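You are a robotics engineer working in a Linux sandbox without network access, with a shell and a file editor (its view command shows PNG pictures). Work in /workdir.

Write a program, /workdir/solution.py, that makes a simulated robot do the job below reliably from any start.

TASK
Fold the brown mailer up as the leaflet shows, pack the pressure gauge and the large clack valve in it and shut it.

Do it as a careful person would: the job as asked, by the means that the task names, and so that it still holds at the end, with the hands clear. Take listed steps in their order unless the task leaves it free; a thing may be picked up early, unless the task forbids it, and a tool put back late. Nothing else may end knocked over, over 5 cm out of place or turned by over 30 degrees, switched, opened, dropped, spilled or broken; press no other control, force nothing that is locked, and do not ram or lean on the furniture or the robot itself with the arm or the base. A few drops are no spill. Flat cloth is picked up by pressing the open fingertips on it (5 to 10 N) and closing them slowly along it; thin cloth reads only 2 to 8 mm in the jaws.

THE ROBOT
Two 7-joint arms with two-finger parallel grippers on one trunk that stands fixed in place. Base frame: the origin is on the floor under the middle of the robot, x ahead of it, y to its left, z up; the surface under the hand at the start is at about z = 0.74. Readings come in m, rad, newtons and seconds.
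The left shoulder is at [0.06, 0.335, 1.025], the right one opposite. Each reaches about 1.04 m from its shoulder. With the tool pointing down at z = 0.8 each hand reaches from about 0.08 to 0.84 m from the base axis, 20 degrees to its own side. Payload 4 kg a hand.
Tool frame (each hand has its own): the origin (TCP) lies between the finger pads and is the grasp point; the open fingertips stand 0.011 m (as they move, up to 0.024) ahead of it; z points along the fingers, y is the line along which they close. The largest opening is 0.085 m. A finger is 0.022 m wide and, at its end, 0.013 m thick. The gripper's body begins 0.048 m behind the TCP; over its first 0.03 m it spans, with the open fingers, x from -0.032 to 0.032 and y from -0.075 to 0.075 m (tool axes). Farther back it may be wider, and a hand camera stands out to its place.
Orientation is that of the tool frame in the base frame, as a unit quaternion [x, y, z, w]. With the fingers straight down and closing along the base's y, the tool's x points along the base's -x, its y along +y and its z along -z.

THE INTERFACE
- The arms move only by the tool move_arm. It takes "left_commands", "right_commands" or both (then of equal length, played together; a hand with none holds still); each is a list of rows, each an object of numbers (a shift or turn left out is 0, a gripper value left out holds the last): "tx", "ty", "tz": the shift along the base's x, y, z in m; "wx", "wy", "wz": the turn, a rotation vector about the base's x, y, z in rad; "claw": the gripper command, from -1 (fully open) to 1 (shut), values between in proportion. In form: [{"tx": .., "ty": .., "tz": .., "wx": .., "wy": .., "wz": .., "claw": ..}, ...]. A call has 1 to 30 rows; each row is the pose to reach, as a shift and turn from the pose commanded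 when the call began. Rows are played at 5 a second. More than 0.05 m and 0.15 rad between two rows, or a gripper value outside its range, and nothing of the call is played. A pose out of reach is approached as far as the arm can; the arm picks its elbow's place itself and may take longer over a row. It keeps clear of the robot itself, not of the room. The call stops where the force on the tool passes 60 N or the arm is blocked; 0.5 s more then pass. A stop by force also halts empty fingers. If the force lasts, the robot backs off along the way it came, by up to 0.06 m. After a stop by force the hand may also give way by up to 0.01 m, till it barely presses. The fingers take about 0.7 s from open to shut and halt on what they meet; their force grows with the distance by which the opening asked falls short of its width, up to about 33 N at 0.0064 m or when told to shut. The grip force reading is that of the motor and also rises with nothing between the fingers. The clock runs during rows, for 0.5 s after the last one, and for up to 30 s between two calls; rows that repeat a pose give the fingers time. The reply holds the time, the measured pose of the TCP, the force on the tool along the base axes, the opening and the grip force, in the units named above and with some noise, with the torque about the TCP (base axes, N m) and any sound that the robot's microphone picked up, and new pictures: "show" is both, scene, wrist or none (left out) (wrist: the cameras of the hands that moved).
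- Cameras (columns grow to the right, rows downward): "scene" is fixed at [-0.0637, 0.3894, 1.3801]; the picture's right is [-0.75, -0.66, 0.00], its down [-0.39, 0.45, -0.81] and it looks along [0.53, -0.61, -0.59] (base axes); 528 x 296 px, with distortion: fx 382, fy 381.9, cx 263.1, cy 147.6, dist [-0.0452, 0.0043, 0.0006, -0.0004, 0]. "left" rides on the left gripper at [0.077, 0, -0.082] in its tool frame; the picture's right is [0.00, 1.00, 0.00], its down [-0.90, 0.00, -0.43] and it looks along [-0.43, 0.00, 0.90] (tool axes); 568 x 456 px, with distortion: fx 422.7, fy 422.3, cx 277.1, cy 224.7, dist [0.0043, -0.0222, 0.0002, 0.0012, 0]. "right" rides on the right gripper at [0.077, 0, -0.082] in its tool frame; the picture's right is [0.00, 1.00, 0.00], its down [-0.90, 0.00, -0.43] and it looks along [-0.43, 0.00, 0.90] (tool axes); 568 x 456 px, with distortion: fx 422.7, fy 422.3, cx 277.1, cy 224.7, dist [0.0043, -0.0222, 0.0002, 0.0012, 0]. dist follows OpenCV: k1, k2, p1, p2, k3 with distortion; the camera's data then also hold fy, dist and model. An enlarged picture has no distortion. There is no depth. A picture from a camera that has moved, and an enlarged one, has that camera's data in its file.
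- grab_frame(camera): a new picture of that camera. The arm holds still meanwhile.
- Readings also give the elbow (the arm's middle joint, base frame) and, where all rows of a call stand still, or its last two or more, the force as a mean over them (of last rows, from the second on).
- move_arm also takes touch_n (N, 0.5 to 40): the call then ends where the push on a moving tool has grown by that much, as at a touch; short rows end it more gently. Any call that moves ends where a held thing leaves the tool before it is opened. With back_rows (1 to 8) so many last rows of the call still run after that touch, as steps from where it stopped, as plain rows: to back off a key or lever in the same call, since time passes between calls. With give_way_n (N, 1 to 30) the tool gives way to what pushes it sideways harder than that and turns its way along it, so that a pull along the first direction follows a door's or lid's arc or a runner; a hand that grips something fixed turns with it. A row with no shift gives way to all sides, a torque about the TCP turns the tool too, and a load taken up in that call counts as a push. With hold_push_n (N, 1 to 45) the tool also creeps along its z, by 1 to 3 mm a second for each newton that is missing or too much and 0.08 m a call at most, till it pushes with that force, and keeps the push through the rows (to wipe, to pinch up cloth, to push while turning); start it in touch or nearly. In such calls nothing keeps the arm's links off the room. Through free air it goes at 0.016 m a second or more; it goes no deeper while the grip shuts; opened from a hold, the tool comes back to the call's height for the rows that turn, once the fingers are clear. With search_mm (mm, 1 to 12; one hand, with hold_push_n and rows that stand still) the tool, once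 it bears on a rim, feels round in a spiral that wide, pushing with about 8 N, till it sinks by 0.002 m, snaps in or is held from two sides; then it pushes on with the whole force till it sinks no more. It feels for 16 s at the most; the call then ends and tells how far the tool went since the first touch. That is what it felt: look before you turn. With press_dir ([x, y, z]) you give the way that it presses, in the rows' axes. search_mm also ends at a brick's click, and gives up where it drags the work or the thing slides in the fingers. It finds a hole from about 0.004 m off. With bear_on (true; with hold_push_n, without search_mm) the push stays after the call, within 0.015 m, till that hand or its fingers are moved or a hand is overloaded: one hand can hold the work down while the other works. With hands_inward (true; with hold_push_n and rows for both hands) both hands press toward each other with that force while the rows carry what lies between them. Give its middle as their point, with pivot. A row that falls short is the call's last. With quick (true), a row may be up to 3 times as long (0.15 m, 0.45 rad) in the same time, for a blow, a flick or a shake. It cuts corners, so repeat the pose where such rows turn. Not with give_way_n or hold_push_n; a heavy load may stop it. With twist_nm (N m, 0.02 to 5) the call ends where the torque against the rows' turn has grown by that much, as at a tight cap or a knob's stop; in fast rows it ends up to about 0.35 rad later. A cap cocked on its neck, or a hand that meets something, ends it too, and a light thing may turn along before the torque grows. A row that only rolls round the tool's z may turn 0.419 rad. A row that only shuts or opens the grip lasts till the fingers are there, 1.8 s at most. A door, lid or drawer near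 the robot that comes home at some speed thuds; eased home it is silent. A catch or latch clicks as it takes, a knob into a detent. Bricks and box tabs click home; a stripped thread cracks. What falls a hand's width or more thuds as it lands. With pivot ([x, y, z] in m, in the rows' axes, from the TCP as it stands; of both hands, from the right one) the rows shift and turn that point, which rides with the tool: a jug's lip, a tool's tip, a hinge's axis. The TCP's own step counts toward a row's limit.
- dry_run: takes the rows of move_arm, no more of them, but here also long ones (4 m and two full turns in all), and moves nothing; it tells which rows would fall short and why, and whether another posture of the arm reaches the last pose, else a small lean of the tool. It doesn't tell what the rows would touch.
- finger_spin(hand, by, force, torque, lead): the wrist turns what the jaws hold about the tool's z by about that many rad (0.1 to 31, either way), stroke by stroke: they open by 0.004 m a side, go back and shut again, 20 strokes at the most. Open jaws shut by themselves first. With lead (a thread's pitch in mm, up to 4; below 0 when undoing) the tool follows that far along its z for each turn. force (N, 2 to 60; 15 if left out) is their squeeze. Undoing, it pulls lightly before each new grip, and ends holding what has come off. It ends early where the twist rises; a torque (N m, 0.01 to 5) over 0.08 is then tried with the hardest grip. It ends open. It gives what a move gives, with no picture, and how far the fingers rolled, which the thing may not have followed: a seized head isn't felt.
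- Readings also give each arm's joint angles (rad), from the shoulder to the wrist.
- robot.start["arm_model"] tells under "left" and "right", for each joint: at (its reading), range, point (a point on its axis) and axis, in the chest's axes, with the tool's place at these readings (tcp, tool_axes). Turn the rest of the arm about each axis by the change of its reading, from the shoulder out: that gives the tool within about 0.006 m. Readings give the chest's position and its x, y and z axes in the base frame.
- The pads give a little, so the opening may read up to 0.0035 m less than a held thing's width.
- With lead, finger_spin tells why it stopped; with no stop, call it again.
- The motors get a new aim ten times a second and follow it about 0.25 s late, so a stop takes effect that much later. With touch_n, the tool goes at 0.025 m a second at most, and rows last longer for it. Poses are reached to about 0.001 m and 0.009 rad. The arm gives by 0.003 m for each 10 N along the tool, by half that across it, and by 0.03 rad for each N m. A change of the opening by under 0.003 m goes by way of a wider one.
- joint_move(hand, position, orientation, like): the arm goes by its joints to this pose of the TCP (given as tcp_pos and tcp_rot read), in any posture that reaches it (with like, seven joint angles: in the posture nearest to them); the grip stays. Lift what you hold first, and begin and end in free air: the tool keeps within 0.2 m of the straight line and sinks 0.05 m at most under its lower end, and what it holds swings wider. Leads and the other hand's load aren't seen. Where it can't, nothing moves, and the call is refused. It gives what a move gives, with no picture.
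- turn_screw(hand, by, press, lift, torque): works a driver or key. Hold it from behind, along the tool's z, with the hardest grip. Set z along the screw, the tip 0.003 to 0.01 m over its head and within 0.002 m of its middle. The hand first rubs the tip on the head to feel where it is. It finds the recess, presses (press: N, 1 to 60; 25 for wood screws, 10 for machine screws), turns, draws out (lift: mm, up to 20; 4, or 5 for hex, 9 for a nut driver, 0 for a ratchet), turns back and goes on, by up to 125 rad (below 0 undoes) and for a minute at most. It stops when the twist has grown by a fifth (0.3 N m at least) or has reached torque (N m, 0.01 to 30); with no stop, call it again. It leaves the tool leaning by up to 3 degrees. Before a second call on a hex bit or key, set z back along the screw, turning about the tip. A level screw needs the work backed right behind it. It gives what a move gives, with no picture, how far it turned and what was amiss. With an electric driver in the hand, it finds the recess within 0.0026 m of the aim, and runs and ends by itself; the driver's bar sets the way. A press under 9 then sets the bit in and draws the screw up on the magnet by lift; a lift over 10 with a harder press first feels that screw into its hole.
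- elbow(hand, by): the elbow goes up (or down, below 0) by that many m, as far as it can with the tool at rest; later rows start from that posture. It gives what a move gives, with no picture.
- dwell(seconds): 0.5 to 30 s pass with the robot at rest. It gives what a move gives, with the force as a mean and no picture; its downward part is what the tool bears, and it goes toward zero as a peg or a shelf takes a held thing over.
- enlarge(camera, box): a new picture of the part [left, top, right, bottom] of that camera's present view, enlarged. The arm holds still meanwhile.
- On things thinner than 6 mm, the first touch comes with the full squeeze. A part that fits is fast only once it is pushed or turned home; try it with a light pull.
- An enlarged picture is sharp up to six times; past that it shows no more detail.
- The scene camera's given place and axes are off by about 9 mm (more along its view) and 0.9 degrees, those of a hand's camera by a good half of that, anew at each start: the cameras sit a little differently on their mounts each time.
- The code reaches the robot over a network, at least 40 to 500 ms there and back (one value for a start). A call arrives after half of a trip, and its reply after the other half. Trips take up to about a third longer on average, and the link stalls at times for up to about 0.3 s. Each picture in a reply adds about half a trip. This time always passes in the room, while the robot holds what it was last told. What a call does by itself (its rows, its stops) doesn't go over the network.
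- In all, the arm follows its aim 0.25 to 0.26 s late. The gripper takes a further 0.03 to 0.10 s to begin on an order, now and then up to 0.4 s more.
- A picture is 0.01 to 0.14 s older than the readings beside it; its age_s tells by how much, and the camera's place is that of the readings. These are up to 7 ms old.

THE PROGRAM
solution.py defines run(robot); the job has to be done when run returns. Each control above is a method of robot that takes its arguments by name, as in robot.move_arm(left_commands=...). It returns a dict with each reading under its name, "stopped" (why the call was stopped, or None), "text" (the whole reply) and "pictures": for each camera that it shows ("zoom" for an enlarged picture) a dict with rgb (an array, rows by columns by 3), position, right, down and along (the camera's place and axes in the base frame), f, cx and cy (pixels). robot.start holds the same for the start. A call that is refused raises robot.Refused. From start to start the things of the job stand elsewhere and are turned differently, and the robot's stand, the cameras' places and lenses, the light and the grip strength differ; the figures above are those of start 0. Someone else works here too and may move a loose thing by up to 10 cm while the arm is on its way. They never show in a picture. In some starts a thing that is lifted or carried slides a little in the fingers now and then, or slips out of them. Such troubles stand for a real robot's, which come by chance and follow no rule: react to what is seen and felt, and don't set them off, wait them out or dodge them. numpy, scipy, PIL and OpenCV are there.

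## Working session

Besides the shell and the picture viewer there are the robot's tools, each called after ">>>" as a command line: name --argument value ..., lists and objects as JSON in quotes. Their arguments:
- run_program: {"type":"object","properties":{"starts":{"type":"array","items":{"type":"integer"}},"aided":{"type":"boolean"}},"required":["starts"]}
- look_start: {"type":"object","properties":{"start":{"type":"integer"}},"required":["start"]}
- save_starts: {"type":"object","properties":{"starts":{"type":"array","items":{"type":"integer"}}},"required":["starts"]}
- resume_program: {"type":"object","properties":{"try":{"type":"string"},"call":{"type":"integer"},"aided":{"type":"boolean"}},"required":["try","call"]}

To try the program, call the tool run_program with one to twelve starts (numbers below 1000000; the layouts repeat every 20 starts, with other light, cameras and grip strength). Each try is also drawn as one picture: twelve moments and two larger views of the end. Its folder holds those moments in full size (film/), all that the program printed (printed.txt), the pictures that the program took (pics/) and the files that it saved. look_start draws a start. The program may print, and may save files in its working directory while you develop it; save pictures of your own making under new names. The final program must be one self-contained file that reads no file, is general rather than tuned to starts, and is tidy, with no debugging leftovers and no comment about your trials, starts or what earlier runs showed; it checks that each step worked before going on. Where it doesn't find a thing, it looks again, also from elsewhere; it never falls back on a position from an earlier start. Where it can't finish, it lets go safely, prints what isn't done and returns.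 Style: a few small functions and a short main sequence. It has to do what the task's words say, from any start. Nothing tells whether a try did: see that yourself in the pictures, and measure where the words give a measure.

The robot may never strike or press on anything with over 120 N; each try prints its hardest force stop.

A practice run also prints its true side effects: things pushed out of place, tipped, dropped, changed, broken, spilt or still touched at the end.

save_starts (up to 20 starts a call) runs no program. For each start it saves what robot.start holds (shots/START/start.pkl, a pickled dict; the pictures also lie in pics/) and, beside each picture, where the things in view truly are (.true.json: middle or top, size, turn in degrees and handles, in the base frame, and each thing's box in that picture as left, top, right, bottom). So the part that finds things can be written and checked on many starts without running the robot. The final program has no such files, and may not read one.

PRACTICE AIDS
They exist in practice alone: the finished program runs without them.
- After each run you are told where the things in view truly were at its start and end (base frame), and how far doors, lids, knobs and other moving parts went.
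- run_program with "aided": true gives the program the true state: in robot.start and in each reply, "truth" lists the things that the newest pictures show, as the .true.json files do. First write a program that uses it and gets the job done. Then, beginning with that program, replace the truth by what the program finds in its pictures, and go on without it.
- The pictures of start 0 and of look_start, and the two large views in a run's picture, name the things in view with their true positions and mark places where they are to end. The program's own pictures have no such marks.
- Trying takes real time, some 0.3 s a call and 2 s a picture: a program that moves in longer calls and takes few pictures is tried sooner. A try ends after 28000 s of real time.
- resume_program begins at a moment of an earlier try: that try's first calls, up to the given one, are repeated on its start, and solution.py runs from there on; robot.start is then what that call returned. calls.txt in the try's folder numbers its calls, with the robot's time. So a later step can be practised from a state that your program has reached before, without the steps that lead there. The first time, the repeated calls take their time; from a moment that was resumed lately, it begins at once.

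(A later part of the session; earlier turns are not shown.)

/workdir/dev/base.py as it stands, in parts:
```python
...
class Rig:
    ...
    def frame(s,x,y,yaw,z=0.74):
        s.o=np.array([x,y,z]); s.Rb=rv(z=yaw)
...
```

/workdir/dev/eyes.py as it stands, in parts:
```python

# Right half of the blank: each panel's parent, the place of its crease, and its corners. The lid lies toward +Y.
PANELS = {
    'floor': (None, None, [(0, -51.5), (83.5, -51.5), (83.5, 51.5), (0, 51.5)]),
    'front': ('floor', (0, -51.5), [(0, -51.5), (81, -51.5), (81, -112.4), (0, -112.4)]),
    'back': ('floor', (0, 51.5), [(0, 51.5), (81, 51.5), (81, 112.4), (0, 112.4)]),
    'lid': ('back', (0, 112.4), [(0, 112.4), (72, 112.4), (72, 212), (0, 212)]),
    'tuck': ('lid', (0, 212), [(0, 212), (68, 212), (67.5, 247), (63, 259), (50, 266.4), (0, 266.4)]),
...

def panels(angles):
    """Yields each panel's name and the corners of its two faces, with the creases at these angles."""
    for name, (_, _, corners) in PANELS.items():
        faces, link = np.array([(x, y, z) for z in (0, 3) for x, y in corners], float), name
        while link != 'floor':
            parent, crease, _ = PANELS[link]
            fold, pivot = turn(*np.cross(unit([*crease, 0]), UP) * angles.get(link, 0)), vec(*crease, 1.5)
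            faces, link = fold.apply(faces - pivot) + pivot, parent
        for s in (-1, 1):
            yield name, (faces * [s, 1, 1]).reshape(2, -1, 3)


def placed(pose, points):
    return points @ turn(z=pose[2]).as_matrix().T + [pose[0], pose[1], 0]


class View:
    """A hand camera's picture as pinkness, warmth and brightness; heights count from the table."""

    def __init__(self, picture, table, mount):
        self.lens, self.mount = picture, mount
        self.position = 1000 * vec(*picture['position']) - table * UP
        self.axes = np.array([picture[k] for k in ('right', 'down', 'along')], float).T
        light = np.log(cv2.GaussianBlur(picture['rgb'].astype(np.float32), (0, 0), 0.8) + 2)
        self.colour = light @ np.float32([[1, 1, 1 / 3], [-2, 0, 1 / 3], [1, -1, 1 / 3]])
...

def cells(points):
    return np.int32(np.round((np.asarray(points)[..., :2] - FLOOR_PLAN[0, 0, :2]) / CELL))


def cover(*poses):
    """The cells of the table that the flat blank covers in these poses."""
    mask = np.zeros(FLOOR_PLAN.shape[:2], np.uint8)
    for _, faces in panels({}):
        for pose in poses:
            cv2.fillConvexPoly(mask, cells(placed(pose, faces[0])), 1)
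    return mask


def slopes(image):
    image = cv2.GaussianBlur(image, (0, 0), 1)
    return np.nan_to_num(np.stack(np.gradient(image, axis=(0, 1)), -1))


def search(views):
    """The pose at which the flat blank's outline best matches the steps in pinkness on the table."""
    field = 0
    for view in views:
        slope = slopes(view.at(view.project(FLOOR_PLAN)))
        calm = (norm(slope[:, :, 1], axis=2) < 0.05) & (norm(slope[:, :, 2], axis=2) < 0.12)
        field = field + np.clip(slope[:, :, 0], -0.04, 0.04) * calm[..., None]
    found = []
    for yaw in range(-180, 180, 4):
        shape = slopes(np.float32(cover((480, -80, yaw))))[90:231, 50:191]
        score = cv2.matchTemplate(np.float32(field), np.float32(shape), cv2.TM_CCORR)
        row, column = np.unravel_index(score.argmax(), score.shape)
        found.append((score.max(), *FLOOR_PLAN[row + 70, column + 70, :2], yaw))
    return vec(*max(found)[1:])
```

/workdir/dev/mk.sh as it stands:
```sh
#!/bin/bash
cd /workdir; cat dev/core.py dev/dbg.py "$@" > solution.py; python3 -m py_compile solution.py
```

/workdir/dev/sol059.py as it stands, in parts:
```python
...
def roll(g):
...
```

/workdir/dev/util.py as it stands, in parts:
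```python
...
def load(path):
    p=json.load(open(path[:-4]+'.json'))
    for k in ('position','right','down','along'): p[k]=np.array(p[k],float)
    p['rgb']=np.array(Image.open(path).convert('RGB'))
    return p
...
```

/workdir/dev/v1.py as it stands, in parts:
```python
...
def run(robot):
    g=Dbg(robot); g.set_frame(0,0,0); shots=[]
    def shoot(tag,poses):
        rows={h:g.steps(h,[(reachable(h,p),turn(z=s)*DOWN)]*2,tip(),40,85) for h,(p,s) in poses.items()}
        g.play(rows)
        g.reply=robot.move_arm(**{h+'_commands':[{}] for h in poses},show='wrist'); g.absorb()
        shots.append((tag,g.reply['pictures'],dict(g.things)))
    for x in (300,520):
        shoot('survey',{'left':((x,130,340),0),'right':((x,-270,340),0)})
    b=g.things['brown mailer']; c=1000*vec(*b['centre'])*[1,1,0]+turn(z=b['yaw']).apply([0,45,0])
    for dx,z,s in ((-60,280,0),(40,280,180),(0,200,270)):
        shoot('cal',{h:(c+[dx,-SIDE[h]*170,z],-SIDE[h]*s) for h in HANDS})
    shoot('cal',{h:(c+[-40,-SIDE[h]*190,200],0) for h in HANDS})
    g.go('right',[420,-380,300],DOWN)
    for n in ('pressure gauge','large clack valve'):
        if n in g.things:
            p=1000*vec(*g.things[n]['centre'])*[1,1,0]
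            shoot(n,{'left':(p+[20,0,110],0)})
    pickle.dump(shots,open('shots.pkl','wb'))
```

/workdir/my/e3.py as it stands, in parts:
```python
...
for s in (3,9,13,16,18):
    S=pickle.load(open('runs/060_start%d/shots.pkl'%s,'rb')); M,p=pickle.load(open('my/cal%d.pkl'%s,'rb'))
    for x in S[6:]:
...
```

View /workdir/my/a.png

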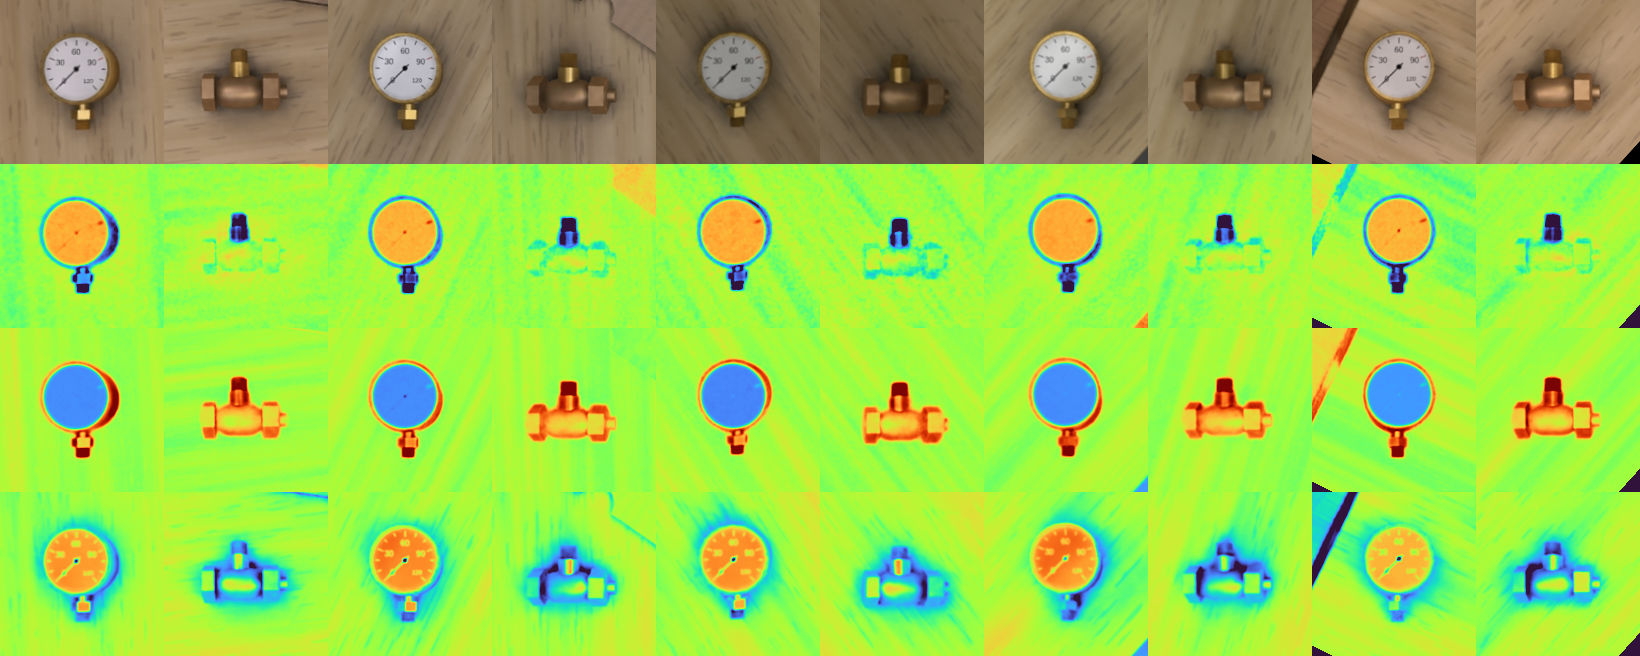

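```bash
cd /workdir; mkdir -p src
cat > src/a_core.py <<'E'
"""Folds the brown mailer, packs the pressure gauge and the clack valve in it and shuts it.

Lengths are in mm and angles in degrees. Most moves are given in the box frame: its origin lies on the table under the
middle of the mailer's floor, X points to the right side wall and Y to the lid.
"""
import re

import cv2
import numpy as np
from numpy.linalg import norm
from scipy.optimize import least_squares
from scipy.spatial.transform import Rotation as Rot

TABLE = 740.
HANDS = ('left', 'right')
SIDE = {'left': -1, 'right': 1}
HAND = {-1: 'left', 1: 'right'}
SHOULDER = {'left': np.array([60., 335, 1025 - TABLE]), 'right': np.array([60., -335, 1025 - TABLE])}
DOWN = Rot.from_quat([0, 1, 0, 0])
UP = np.array([0., 0, 1])
LEVEL = np.array([1., 1, 0])


class NotDone(Exception):
    """A step has not worked."""


def check(ok, trouble):
    if not ok:
        raise NotDone(trouble)


def vec(*a):
    return np.array(a, float)


def unit(v):
    return np.asarray(v, float) / norm(v)


def sind(a):
    return np.sin(np.radians(a))


def cosd(a):
    return np.cos(np.radians(a))


def turn(x=0., y=0., z=0.):
    return Rot.from_rotvec([x, y, z], degrees=True)


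def placed(pose, points):
    """Points of a frame with this x, y and yaw, in the base frame."""
    return np.asarray(points) @ turn(z=pose[2]).as_matrix().T + [pose[0], pose[1], 0]


# ---------------------------------------------------------------- moving the arms

def tool(spin=0., lean_x=0., lean_y=0.):
    """Tool axes in the box frame. Spin 0 closes along X with the camera in front; the wrist leans toward +X, +Y."""
    return turn(-lean_y, lean_x) * turn(z=90 + spin) * DOWN


def tip(gap=0., x=0., y=0.):
    """A point at the fingers' ends, in tool axes."""
    return vec(x, y, 24 - 13 * (gap / 85) ** 2)


def lean_and_spin(hand, R):
    """Splits an orientation into a lean and a spin that lies within the wrist's range."""
    z = -R.apply(UP)
    axis = np.cross(UP, z)
    lean = axis / max(norm(axis), 1e-9) * np.degrees(np.arccos(np.clip(z[2], -1, 1)))
    spin = (turn(*lean).inv() * R * DOWN.inv()).as_rotvec(degrees=True)[2]
    low = -50 if hand == 'left' else -310
    return vec(lean[0], lean[1], (spin - low) % 360 + low)


class Arms:
    """Moves points of the tools along paths in the box frame. Heights count from the table."""

    def __init__(self, robot):
        self.robot, self.reply, self.box = robot, robot.start, vec(0, 0, -90)
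        self.aim = {h: self.measured(h) for h in HANDS}
        self.pressing = {}

    @property
    def axes(self):
        return turn(z=self.box[2])

    def local(self, p):
        return self.axes.inv().apply(p - self.box * LEVEL)

    def measured(self, hand):
        return 1000 * vec(*self.reply[hand + '_tcp_pos']) - TABLE * UP, Rot.from_quat(self.reply[hand + '_tcp_rot'])

    def gap(self, hand):
        return 1000 * self.reply[hand + '_finger_gap']

    def force(self, hand):
        return self.axes.inv().apply(self.reply[hand + '_ft_force'])

    def where(self, hand, point=tip(), aimed=False):
        p, R = self.aim[hand] if aimed else self.measured(hand)
        return self.local(p + R.apply(point))

    def settle(self, *hands):
        """Counts later moves from the measured pose, which takes out the arm's standing error."""
        self.aim.update({h: self.measured(h) for h in hands})

    def row(self, p, R, point, gap):
        return placed(self.box, p - R.apply(point)), self.axes * R, gap

    def rows(self, hand, poses, point=tip(), gap=None, pace=35.):
        """Cuts a path into rows of at most pace mm."""
        p, R = self.aim[hand]
        a, q0, rows = p + R.apply(point), lean_and_spin(hand, R), []
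        for p, R in poses:
            b, q1 = placed(self.box, p), lean_and_spin(hand, self.axes * R)
            n = int(max(norm(b - a) / pace, norm(q1 - q0) / 8)) + 1
            for k in np.arange(1, n + 1) / n:
                q = q0 + (q1 - q0) * k
                R = turn(q[0], q[1]) * turn(z=q[2]) * DOWN
                rows.append((a + (b - a) * k - R.apply(point), R, gap))
            a, q0 = b, q1
        return rows

    def command(self, hand, p, R, gap):
        values = [*(p - self.aim[hand][0]) / 1000, *(R * self.aim[hand][1].inv()).as_rotvec()]
        values += [] if gap is None else [np.clip(1 - gap / 42.5, -1, 1)]
        return dict(zip(('tx', 'ty', 'tz', 'wx', 'wy', 'wz', 'claw'), map(float, values)))

    def play(self, rows, may_stop=False, **options):
        """Plays rows for one or both hands. Card that springs out of the fingers doesn't end them."""
        count, first, stops = max(map(len, rows.values())), 0, 0
        rows = {h: r + r[-1:] * (count - len(r)) for h, r in rows.items()}
        while first < count:
            self.reply = self.robot.move_arm(
                **{h + '_commands': [self.command(h, *row) for row in rows[h][first:first + 30]] for h in rows},
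                **options)
            stop = self.reply['stopped'] or ('out of reach' in self.reply['text'] and 'a pose is out of reach')
            self.aim.update({h: rows[h][first:first + 30][-1][:2] for h in rows})
            if stop or 'hold_push_n' in options:
                self.settle(*rows)
            if not stop:
                first += 30
            elif 'left the tool' in stop and not may_stop and stops < 3:
                first, stops = first + max(0, int(re.search(r'row (\d+)', stop)[1]) - 2), stops + 1
            else:
                check(may_stop or 'touch_n' in options or 'hold_push_n' in options, 'the arm was stopped: ' + stop)
                return False
        return True

    def paths(self, poses, point=tip(), gap=None, pace=35., push=None, **options):
        if push is not None:
            options.update(hold_push_n=float(norm(push)), press_dir=list(self.axes.apply(unit(push))))
        return self.play({h: self.rows(h, poses[h], point, gap, pace) for h in poses}, **options)

    def path(self, hand, poses, point=tip(), **options):
        return self.paths({hand: poses}, point, **options)

    def go(self, hand, p, R, point=tip(), rest=0, **options):
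        return self.path(hand, [(vec(*p), R)] * (1 + rest), point, **options)

    def shift(self, hand, by, **options):
        return self.go(hand, self.where(hand, aimed=True) + by, self.axes.inv() * self.aim[hand][1], **options)

    def dwell(self, seconds):
        self.reply = self.robot.dwell(seconds=seconds)

    def hold(self, hand, p, R, point, gap, force, slant=0.):
        """Presses the mailer down at p until release; the slant offsets the arm's sideways give."""
        self.path(hand, [(p + [30 * SIDE[hand], 0, 100], R), (p + 11 * UP, R)], point, gap=gap)
        self.go(hand, p - 6 * UP, R, point, touch_n=3)
        self.pressing[hand] = unit(slant * unit((self.local(SHOULDER[hand]) - p) * LEVEL) - UP)
        self.shift(hand, 0, rest=5, push=force * self.pressing[hand], bear_on=True)
        check(norm(self.where(hand, point) - p) < 12 and self.force(hand)[2] > force / 2, 'holding the mailer down')

    def release(self, hand, rise=60):
        clear = self.where(hand) - 45 * self.pressing.pop(hand)
        self.go(hand, clear, self.axes.inv() * self.aim[hand][1], pace=15, rest=1)
        self.settle(hand)
        self.shift(hand, [30 * SIDE[hand], 0, rise])
E
python3 - <<'E'
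s=open('/workdir/dev/eyes.py').read()
a=s.index('def placed'); b=s.index('class View')
head=s[:a]
head=head.replace("\n# Right half","\n\n# ---------------------------------------------------------------- seeing\n\n# Right half",1)
head=head.replace("}\n\n\ndef panels","""}
FLAT = {}
WALLS = {'front': 87, 'back': 87, 'front ear': 85, 'back ear': 85}
TRAY = {'front': 85, 'back': 85, 'front ear': 90, 'back ear': 90, 'outer': 90, 'strip': 90, 'inner': 90}
FLAPS = {**TRAY, 'wing': 95, 'tuck': 60}
SHUT = {**TRAY, 'back': 91, 'lid': 90, 'wing': 90, 'tuck': 90}

# Each thing's width across its x, and its look from above: discs and bars, each with its pinkness and warmth over wood.
THINGS = {
    'clack valve': (33, [((-16, -21), (3, 21), (0, 0.25)), ((3, -4), (17, 4), (-0.35, 0.55))]),
    'pressure gauge': (38, [((-4, -32), (4, 0), (-0.3, 0.5)), ((0, 0), 19, (-0.2, 0.3)), ((0, 0), 17, (0.13, -0.35))]),
}

CELL = 4
PLAN = np.stack([*np.meshgrid(np.arange(0, 960, CELL), np.arange(-720, 560, CELL)), np.zeros((320, 240))], -1)


def panels""")
open('/workdir/src/b_eyes.py','w').write(head+'''def cells(points):
    """Columns and rows in the plan of the table."""
    return np.int32(np.round((np.asarray(points)[..., :2] - PLAN[0, 0, :2]) / CELL))


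def cover(*poses):
    """The cells of the plan that the flat blank covers in these poses."""
    mask = np.zeros(PLAN.shape[:2], np.uint8)
    for _, faces in panels(FLAT):
        for pose in poses:
            cv2.fillConvexPoly(mask, cells(placed(pose, faces[0])), 1)
    return mask


def distance_from(mask):
    return CELL * cv2.distanceTransform(np.uint8(mask == 0), cv2.DIST_L2, 5)


def slopes(image):
    return np.nan_to_num(np.stack(np.gradient(cv2.GaussianBlur(np.float32(image), (0, 0), 1), axis=(0, 1)), -1))


class Camera:
    """What is learnt about a hand's camera: how it sits on its mount, and how the table's wood looks to it."""

    def __init__(self):
        self.mount, self.wood = np.zeros(6), None


class View:
    """A picture as pinkness, warmth and brightness. The first two don't change in shadow."""

    def __init__(self, picture, camera):
        self.lens, self.camera = picture, camera
        self.position = 1000 * vec(*picture['position']) - TABLE * UP
        self.axes = np.array([picture[k] for k in ('right', 'down', 'along')], float).T
        light = np.log(cv2.GaussianBlur(picture['rgb'].astype(np.float32), (0, 0), 0.8) + 2)
        self.colour = light @ np.float32([[1, 1, 1 / 3], [-2, 0, 1 / 3], [1, -1, 1 / 3]])

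    def project(self, points):
        lens, mount = self.lens, self.camera.mount
        p = turn(*mount[3:]).apply((points.reshape(-1, 3) - self.position) @ self.axes - mount[:3])
        x, y = np.clip(p[:, :2].T / np.maximum(p[:, 2], 1), -1.2, 1.2)
        (k1, k2, p1, p2, k3), r2 = lens['dist'], x * x + y * y
        k = 1 + r2 * (k1 + r2 * (k2 + r2 * k3))
        u = lens['cx'] + lens['f'] * (x * k + 2 * p1 * x * y + p2 * (r2 + 2 * x * x))
        v = lens['cy'] + lens['fy'] * (y * k + 2 * p2 * x * y + p1 * (r2 + 2 * y * y))
        return np.stack([u, v], -1).reshape(*points.shape[:-1], 2)

    def at(self, pixels):
        return cv2.remap(self.colour, np.float32(pixels), None, cv2.INTER_LINEAR, borderValue=[np.nan] * 3)

    def plan(self):
        return self.at(self.project(PLAN))

    def mask(self, pose, parts, scale=1):
        mask = np.zeros(scale * np.array(self.colour.shape[:2]), np.uint8)
        for _, faces in parts:
            corners = self.project(placed(pose, faces.reshape(-1, 3)))
            cv2.fillConvexPoly(mask, cv2.convexHull(np.int32(16 * scale * corners)), 1, shift=4)
        return mask

    def outline(self, pose, angles, names):
        """Points of the named panels that lie on the mailer's outline here, with their pixels and outward normals."""
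        parts = list(panels(angles))
        sides = [side for name, faces in parts if name in names
                 for side in zip(faces.reshape(-1, 3), np.roll(faces, 1, 1).reshape(-1, 3))]
        points, along = np.array([(a + unit(b - a) * t, unit(b - a)) for a, b in sides
                                  for t in np.arange(3, norm(b - a) - 2, 6)]).transpose(1, 0, 2)
        pixels, mask = self.project(placed(pose, points)), self.mask(pose, parts, 2)
        normals = (self.project(placed(pose, points + along)) - pixels)[:, ::-1] * [1, -1]
        normals /= norm(normals, axis=1, keepdims=True) + 1e-9

        def covered(d):
            return cv2.remap(mask, np.float32(2 * (pixels + d * normals))[None], None, cv2.INTER_NEAREST)[0] > 0

        normals[~covered(-3)] *= -1
        keep = covered(-3) & ~covered(1.2) & ~covered(8)
        return points[keep], pixels[keep], normals[keep]

    def edges(self, pose, angles, names, reach):
        """Moves each point of the outline, by up to reach pixels, to the step from pink card to yellow wood."""
        points, pixels, normals = self.outline(pose, angles, names)
        if len(points) == 0:
            return points, pixels, normals
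        offsets = np.arange(-reach - 5, reach + 5.1, 0.5)
        lines = pixels[:, None] + normals[:, None] * offsets[:, None]
        across = np.mean([self.at(lines + d * normals[:, None, ::-1] * [1, -1]) for d in (-2, 0, 2)], 0)
        step = cv2.filter2D(across, -1, np.float32([[1] * 10 + [0] + [-1] * 10]) / 10)[:, 10:-10]
        score = np.nan_to_num(step[..., 0] * (abs(step[..., 1]) < 0.25) * (abs(step[..., 2]) < 0.9))
        found = np.isfinite(step).all((1, 2)) & (score.max(1) > 0.05)
        return points[found], (pixels + normals * offsets[10 + score.argmax(1), None])[found], normals[found]

    def left_behind(self, pose, before, after):
        """The names of the panels whose former place still shows card."""
        pink, warm, bright = np.moveaxis(cv2.blur(self.colour, (5, 5)) - self.camera.wood, 2, 0)
        card = (pink > 0.06) & (abs(warm) < 0.25) & (bright > -1.2)
        bare = cv2.dilate(self.mask(pose, panels(after)), np.ones((15, 15))) == 0
        places = [(part[0], bare & (self.mask(pose, [part]) > 0)) for part in panels(before)]
        return {name for name, place in places if place.sum() > 150 and card[place].mean() > 0.7}

    def find(self, name):
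        """The best match for a thing that lies on wood or card: its score, place and yaw."""
        x, y = np.meshgrid(np.arange(-150, 550, 2), np.arange(-400, 400, 2))
        ahead = np.degrees(np.arctan2(*self.axes[1::-1, 2]))
        grid = placed((*self.position[:2], ahead), np.dstack([x, y, 0 * x + 10]))
        colour = np.float32(self.at(self.project(grid)) - self.camera.wood)[..., :2]
        strange = cv2.blur(np.float32(~(abs(colour[..., 1]) < 0.3)), (41, 41))[20:-20, 20:-20]
        colour, best = np.clip(np.nan_to_num(colour), -0.6, 0.6), (0, None, 0)
        for yaw in range(0, 360, 8):
            score = cv2.matchTemplate(colour, sketch(name, yaw), cv2.TM_CCOEFF_NORMED) * (strange < 0.35)
            row, column = np.unravel_index(score.argmax(), score.shape)
            if score.max() > best[0]:
                best = score.max(), grid[row + 20, column + 20] * LEVEL, ahead + yaw
        return best


def sketch(name, yaw):
    image = np.zeros((82, 82, 2), np.float32)
    for start, end, colour in THINGS[name][1]:
        draw = cv2.circle if np.isscalar(end) else cv2.rectangle
        draw(image, np.add(start, 41), end if np.isscalar(end) else np.add(end, 41), colour, -1)
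    image = cv2.warpAffine(image, cv2.getRotationMatrix2D((41, 41), -yaw, 1), (82, 82))
    return cv2.resize(image, (41, 41), interpolation=cv2.INTER_AREA)


def search(views):
    """The pose at which the flat blank's outline best matches the steps in pinkness on the table."""
    field, found = 0, []
    for view in views:
        slope = slopes(view.plan())
        calm = (norm(slope[:, :, 1], axis=2) < 0.05) & (norm(slope[:, :, 2], axis=2) < 0.12)
        field = field + np.clip(slope[:, :, 0], -0.04, 0.04) * calm[..., None]
    for yaw in range(-180, 180, 4):
        shape = slopes(cover((*PLAN[70, 70, :2], yaw))[:141, :141])
        score = cv2.matchTemplate(np.float32(field), shape, cv2.TM_CCORR)
        row, column = np.unravel_index(score.argmax(), score.shape)
        found.append((score.max(), *PLAN[row + 70, column + 70, :2], yaw))
    return vec(*max(found)[1:])


def fit(views, pose, angles=FLAT, names=PANELS, cameras=()):
    """Fits the mailer's pose, and the cameras' mounts, to its outline; also counts the points that agree."""
    for reach in (28, 14, 7, 4):
        marks, guess = [(view, *view.edges(pose, angles, names, reach)) for view in views], pose

        def misses(x):
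            for k, camera in enumerate(cameras):
                camera.mount = x[3 + 6 * k:9 + 6 * k].copy()
            return np.concatenate([np.sum((view.project(placed(x, points)) - pixels) * normals, 1)
                                   for view, points, pixels, normals in marks if len(points)]
                                  + [camera.mount / [3, 3, 4, 0.4, 0.4, 0.4] for camera in cameras]
                                  + [(x[:3] - guess) / [30, 30, 8]])

        x = least_squares(misses, np.concatenate([pose, *[c.mount for c in cameras]]), loss='cauchy', f_scale=reach / 5).x
        pose, agreeing = x[:3], np.sum(abs(misses(x)) < 2)
    return pose, agreeing
''')
E
cat > my/e4.py <<'E'
import pickle,time
exec(open('src/a_core.py').read()); exec(open('src/b_eyes.py').read())
np.set_printoptions(precision=1,suppress=True,linewidth=150)
for s in (3,9,13,16,18):
    S=pickle.load(open('runs/060_start%d/shots.pkl'%s,'rb')); M,p=pickle.load(open('my/cal%d.pkl'%s,'rb'))
    C={h:Camera() for h in HANDS}
    for h in C: C[h].mount=M[h]
    V=[[View(q,C[h]) for h,q in x[1].items()] for x in S]
    d=distance_from(cover(p)); ring=(d>12)&(d<40)
    for c in C.values(): c.wood=np.nanmedian([v.plan()[ring] for v in sum(V[:5],[]) if v.camera is c],(0,1))
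    print(s,search(V[0]+V[1])-p,[c.wood for c in C.values()])
    for n,full in (('pressure gauge','pressure gauge'),('clack valve','large clack valve')):
        t=S[-1][2][full]; c=1000*vec(*t['centre'])*LEVEL; o=''; t0=time.time()
        for v in V[0]+V[1]+V[6]+V[7]:
            sc,q,yaw=v.find(n); o+=' %.2f'%sc+('*' if norm(q-c)>20 else '(%.0f,%.0f,%.0f)'%(*turn(z=-t['yaw']).apply(q-c)[:2],(yaw-t['yaw']+180)%360-180))
        print('  ',n[:5],o,round(time.time()-t0,1))
E
python3 my/e4.py
```

```text
3 [-1.4  1.5 -1.1] [array([-0.1,  0.4,  4.8], dtype=float32), array([-0. ,  0.7,  4.9], dtype=float32)]
   press  0.45* 0.70(-4,8,95) 0.46* 0.72(-3,7,95) 0.83(-2,8,7) 0.38* 31.5
   clack  0.57* 0.88(-1,-1,97) 0.47* 0.54* 0.37* 0.85(-3,1,89) 31.1
9 [-0.3  0.9  0.6] [array([-0.1,  0.3,  4.7], dtype=float32), array([-0.1,  0.5,  4.6], dtype=float32)]
   press  0.45* 0.78(-2,7,10) 0.40* 0.46* 0.88(-2,7,2) 0.40* 30.1
   clack  0.78(1,2,94) 0.80(-1,-0,94) 0.52(-9,11,14) 0.86(-3,-1,86) 0.65(-0,-0,94) 0.84(-2,-1,94) 32.4
13 [-1.9 -0.2 -0.4] [array([-0.1,  0.4,  4.6], dtype=float32), array([-0.1,  0.5,  4.7], dtype=float32)]
   press  0.73(0,4,-171) 0.78(-1,9,5) 0.40* 0.46* 0.89(-2,9,5) 0.41* 32.3
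   clack  0.79(-2,-4,93) 0.81(-6,-2,85) 0.62(6,-9,109) 0.84(-2,0,93) 0.82(-4,-3,85) 0.86(-2,-3,93) 31.6
16 [ 4.5  2.3 -1.1] [array([-0.2,  0.4,  4.8], dtype=float32), array([-0.1,  0.5,  4.8], dtype=float32)]
   press  0.43* 0.87(-1,7,2) 0.42* 0.44* 0.88(-0,8,2) 0.37* 32.9
   clack  0.37* 0.80(-1,1,90) 0.47* 0.46* 0.76(1,1,90) 0.86(-2,1,90) 29.9
18 [-2.9  0.1 -1.9] [array([-0.1,  0.4,  4.9], dtype=float32), array([-0.1,  0.4,  5.1], dtype=float32)]
   press  0.48* 0.75(4,8,-8) 0.42* 0.82(3,6,0) 0.80(2,8,-0) 0.42* 31.2
   clack  0.49* 0.83(-1,-2,90) 0.45* 0.85(-2,-1,90) 0.86(-2,-1,90) 0.85(-3,0,90) 30.3
```

```bash
cd /workdir; ls; ls src dev my
```

```text
__pycache__
dev
my
pics
runs
shots
solution.py
src
start0
dev:
base.py
base_old.py
chk.py
core.py
dbg.py
e1.py
e2.py
e3.py
e4.py
e5.py
eyes.py
f1.py
f10.py
f11.py
f2.py
f3.py
f4.py
f5.py
f6.py
f7.py
f8.py
f9.py
g1.py
g2.py
g3.py
g4.py
geo.py
h1.py
h2.py
hand_rect.py
lid.py
lid_old.py
mk.sh
sheet.py
sol059.py
steps.py
t1.py
t2.py
t3.py
util.py
v1.py
view.py

my:
a.png
b.png
c1.py
c2.py
cal13.pkl
cal16.pkl
cal18.pkl
cal3.pkl
cal9.pkl
e1.py
e2.py
e3.py
e4.py
scenes0.png
scenes1.png

src:
a_core.py
b_eyes.py
```

```bash
cd /workdir; cat src/a_core.py
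```

```text
"""Folds the brown mailer, packs the pressure gauge and the clack valve in it and shuts it.

Lengths are in mm and angles in degrees. Most moves are given in the box frame: its origin lies on the table under the
middle of the mailer's floor, X points to the right side wall and Y to the lid.
"""
import re

import cv2
import numpy as np
from numpy.linalg import norm
from scipy.optimize import least_squares
from scipy.spatial.transform import Rotation as Rot

TABLE = 740.
HANDS = ('left', 'right')
SIDE = {'left': -1, 'right': 1}
HAND = {-1: 'left', 1: 'right'}
SHOULDER = {'left': np.array([60., 335, 1025 - TABLE]), 'right': np.array([60., -335, 1025 - TABLE])}
DOWN = Rot.from_quat([0, 1, 0, 0])
UP = np.array([0., 0, 1])
LEVEL = np.array([1., 1, 0])


class NotDone(Exception):
    """A step has not worked."""


def check(ok, trouble):
    if not ok:
        raise NotDone(trouble)


def vec(*a):
    return np.array(a, float)


def unit(v):
    return np.asarray(v, float) / norm(v)


def sind(a):
    return np.sin(np.radians(a))


def cosd(a):
    return np.cos(np.radians(a))


def turn(x=0., y=0., z=0.):
    return Rot.from_rotvec([x, y, z], degrees=True)


def placed(pose, points):
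    """Points of a frame with this x, y and yaw, in the base frame."""
    return np.asarray(points) @ turn(z=pose[2]).as_matrix().T + [pose[0], pose[1], 0]


# ---------------------------------------------------------------- moving the arms

def tool(spin=0., lean_x=0., lean_y=0.):
    """Tool axes in the box frame. Spin 0 closes along X with the camera in front; the wrist leans toward +X, +Y."""
    return turn(-lean_y, lean_x) * turn(z=90 + spin) * DOWN


def tip(gap=0., x=0., y=0.):
    """A point at the fingers' ends, in tool axes."""
    return vec(x, y, 24 - 13 * (gap / 85) ** 2)


def lean_and_spin(hand, R):
    """Splits an orientation into a lean and a spin that lies within the wrist's range."""
    z = -R.apply(UP)
    axis = np.cross(UP, z)
    lean = axis / max(norm(axis), 1e-9) * np.degrees(np.arccos(np.clip(z[2], -1, 1)))
    spin = (turn(*lean).inv() * R * DOWN.inv()).as_rotvec(degrees=True)[2]
    low = -50 if hand == 'left' else -310
    return vec(lean[0], lean[1], (spin - low) % 360 + low)


class Arms:
    """Moves points of the tools along paths in the box frame. Heights count from the table."""

    def __init__(self, robot):
        self.robot, self.reply, self.box = robot, robot.start, vec(0, 0, -90)
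        self.aim = {h: self.measured(h) for h in HANDS}
        self.pressing = {}

    @property
    def axes(self):
        return turn(z=self.box[2])

    def local(self, p):
        return self.axes.inv().apply(p - self.box * LEVEL)

    def measured(self, hand):
        return 1000 * vec(*self.reply[hand + '_tcp_pos']) - TABLE * UP, Rot.from_quat(self.reply[hand + '_tcp_rot'])

    def gap(self, hand):
        return 1000 * self.reply[hand + '_finger_gap']

    def force(self, hand):
        return self.axes.inv().apply(self.reply[hand + '_ft_force'])

    def where(self, hand, point=tip(), aimed=False):
        p, R = self.aim[hand] if aimed else self.measured(hand)
        return self.local(p + R.apply(point))

    def settle(self, *hands):
        """Counts later moves from the measured pose, which takes out the arm's standing error."""
        self.aim.update({h: self.measured(h) for h in hands})

    def row(self, p, R, point, gap):
        return placed(self.box, p - R.apply(point)), self.axes * R, gap

    def rows(self, hand, poses, point=tip(), gap=None, pace=35.):
        """Cuts a path into rows of at most pace mm."""
        p, R = self.aim[hand]
        a, q0, rows = p + R.apply(point), lean_and_spin(hand, R), []
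        for p, R in poses:
            b, q1 = placed(self.box, p), lean_and_spin(hand, self.axes * R)
            n = int(max(norm(b - a) / pace, norm(q1 - q0) / 8)) + 1
            for k in np.arange(1, n + 1) / n:
                q = q0 + (q1 - q0) * k
                R = turn(q[0], q[1]) * turn(z=q[2]) * DOWN
                rows.append((a + (b - a) * k - R.apply(point), R, gap))
            a, q0 = b, q1
        return rows

    def command(self, hand, p, R, gap):
        values = [*(p - self.aim[hand][0]) / 1000, *(R * self.aim[hand][1].inv()).as_rotvec()]
        values += [] if gap is None else [np.clip(1 - gap / 42.5, -1, 1)]
        return dict(zip(('tx', 'ty', 'tz', 'wx', 'wy', 'wz', 'claw'), map(float, values)))

    def play(self, rows, may_stop=False, **options):
        """Plays rows for one or both hands. Card that springs out of the fingers doesn't end them."""
        count, first, stops = max(map(len, rows.values())), 0, 0
        rows = {h: r + r[-1:] * (count - len(r)) for h, r in rows.items()}
        while first < count:
            self.reply = self.robot.move_arm(
                **{h + '_commands': [self.command(h, *row) for row in rows[h][first:first + 30]] for h in rows},
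                **options)
            stop = self.reply['stopped'] or ('out of reach' in self.reply['text'] and 'a pose is out of reach')
            self.aim.update({h: rows[h][first:first + 30][-1][:2] for h in rows})
            if stop or 'hold_push_n' in options:
                self.settle(*rows)
            if not stop:
                first += 30
            elif 'left the tool' in stop and not may_stop and stops < 3:
                first, stops = first + max(0, int(re.search(r'row (\d+)', stop)[1]) - 2), stops + 1
            else:
                check(may_stop or 'touch_n' in options or 'hold_push_n' in options, 'the arm was stopped: ' + stop)
                return False
        return True

    def paths(self, poses, point=tip(), gap=None, pace=35., push=None, **options):
        if push is not None:
            options.update(hold_push_n=float(norm(push)), press_dir=list(self.axes.apply(unit(push))))
        return self.play({h: self.rows(h, poses[h], point, gap, pace) for h in poses}, **options)

    def path(self, hand, poses, point=tip(), **options):
        return self.paths({hand: poses}, point, **options)

    def go(self, hand, p, R, point=tip(), rest=0, **options):
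        return self.path(hand, [(vec(*p), R)] * (1 + rest), point, **options)

    def shift(self, hand, by, **options):
        return self.go(hand, self.where(hand, aimed=True) + by, self.axes.inv() * self.aim[hand][1], **options)

    def dwell(self, seconds):
        self.reply = self.robot.dwell(seconds=seconds)

    def hold(self, hand, p, R, point, gap, force, slant=0.):
        """Presses the mailer down at p until release; the slant offsets the arm's sideways give."""
        self.path(hand, [(p + [30 * SIDE[hand], 0, 100], R), (p + 11 * UP, R)], point, gap=gap)
        self.go(hand, p - 6 * UP, R, point, touch_n=3)
        self.pressing[hand] = unit(slant * unit((self.local(SHOULDER[hand]) - p) * LEVEL) - UP)
        self.shift(hand, 0, rest=5, push=force * self.pressing[hand], bear_on=True)
        check(norm(self.where(hand, point) - p) < 12 and self.force(hand)[2] > force / 2, 'holding the mailer down')

    def release(self, hand, rise=60):
        clear = self.where(hand) - 45 * self.pressing.pop(hand)
        self.go(hand, clear, self.axes.inv() * self.aim[hand][1], pace=15, rest=1)
        self.settle(hand)
        self.shift(hand, [30 * SIDE[hand], 0, rise])
```

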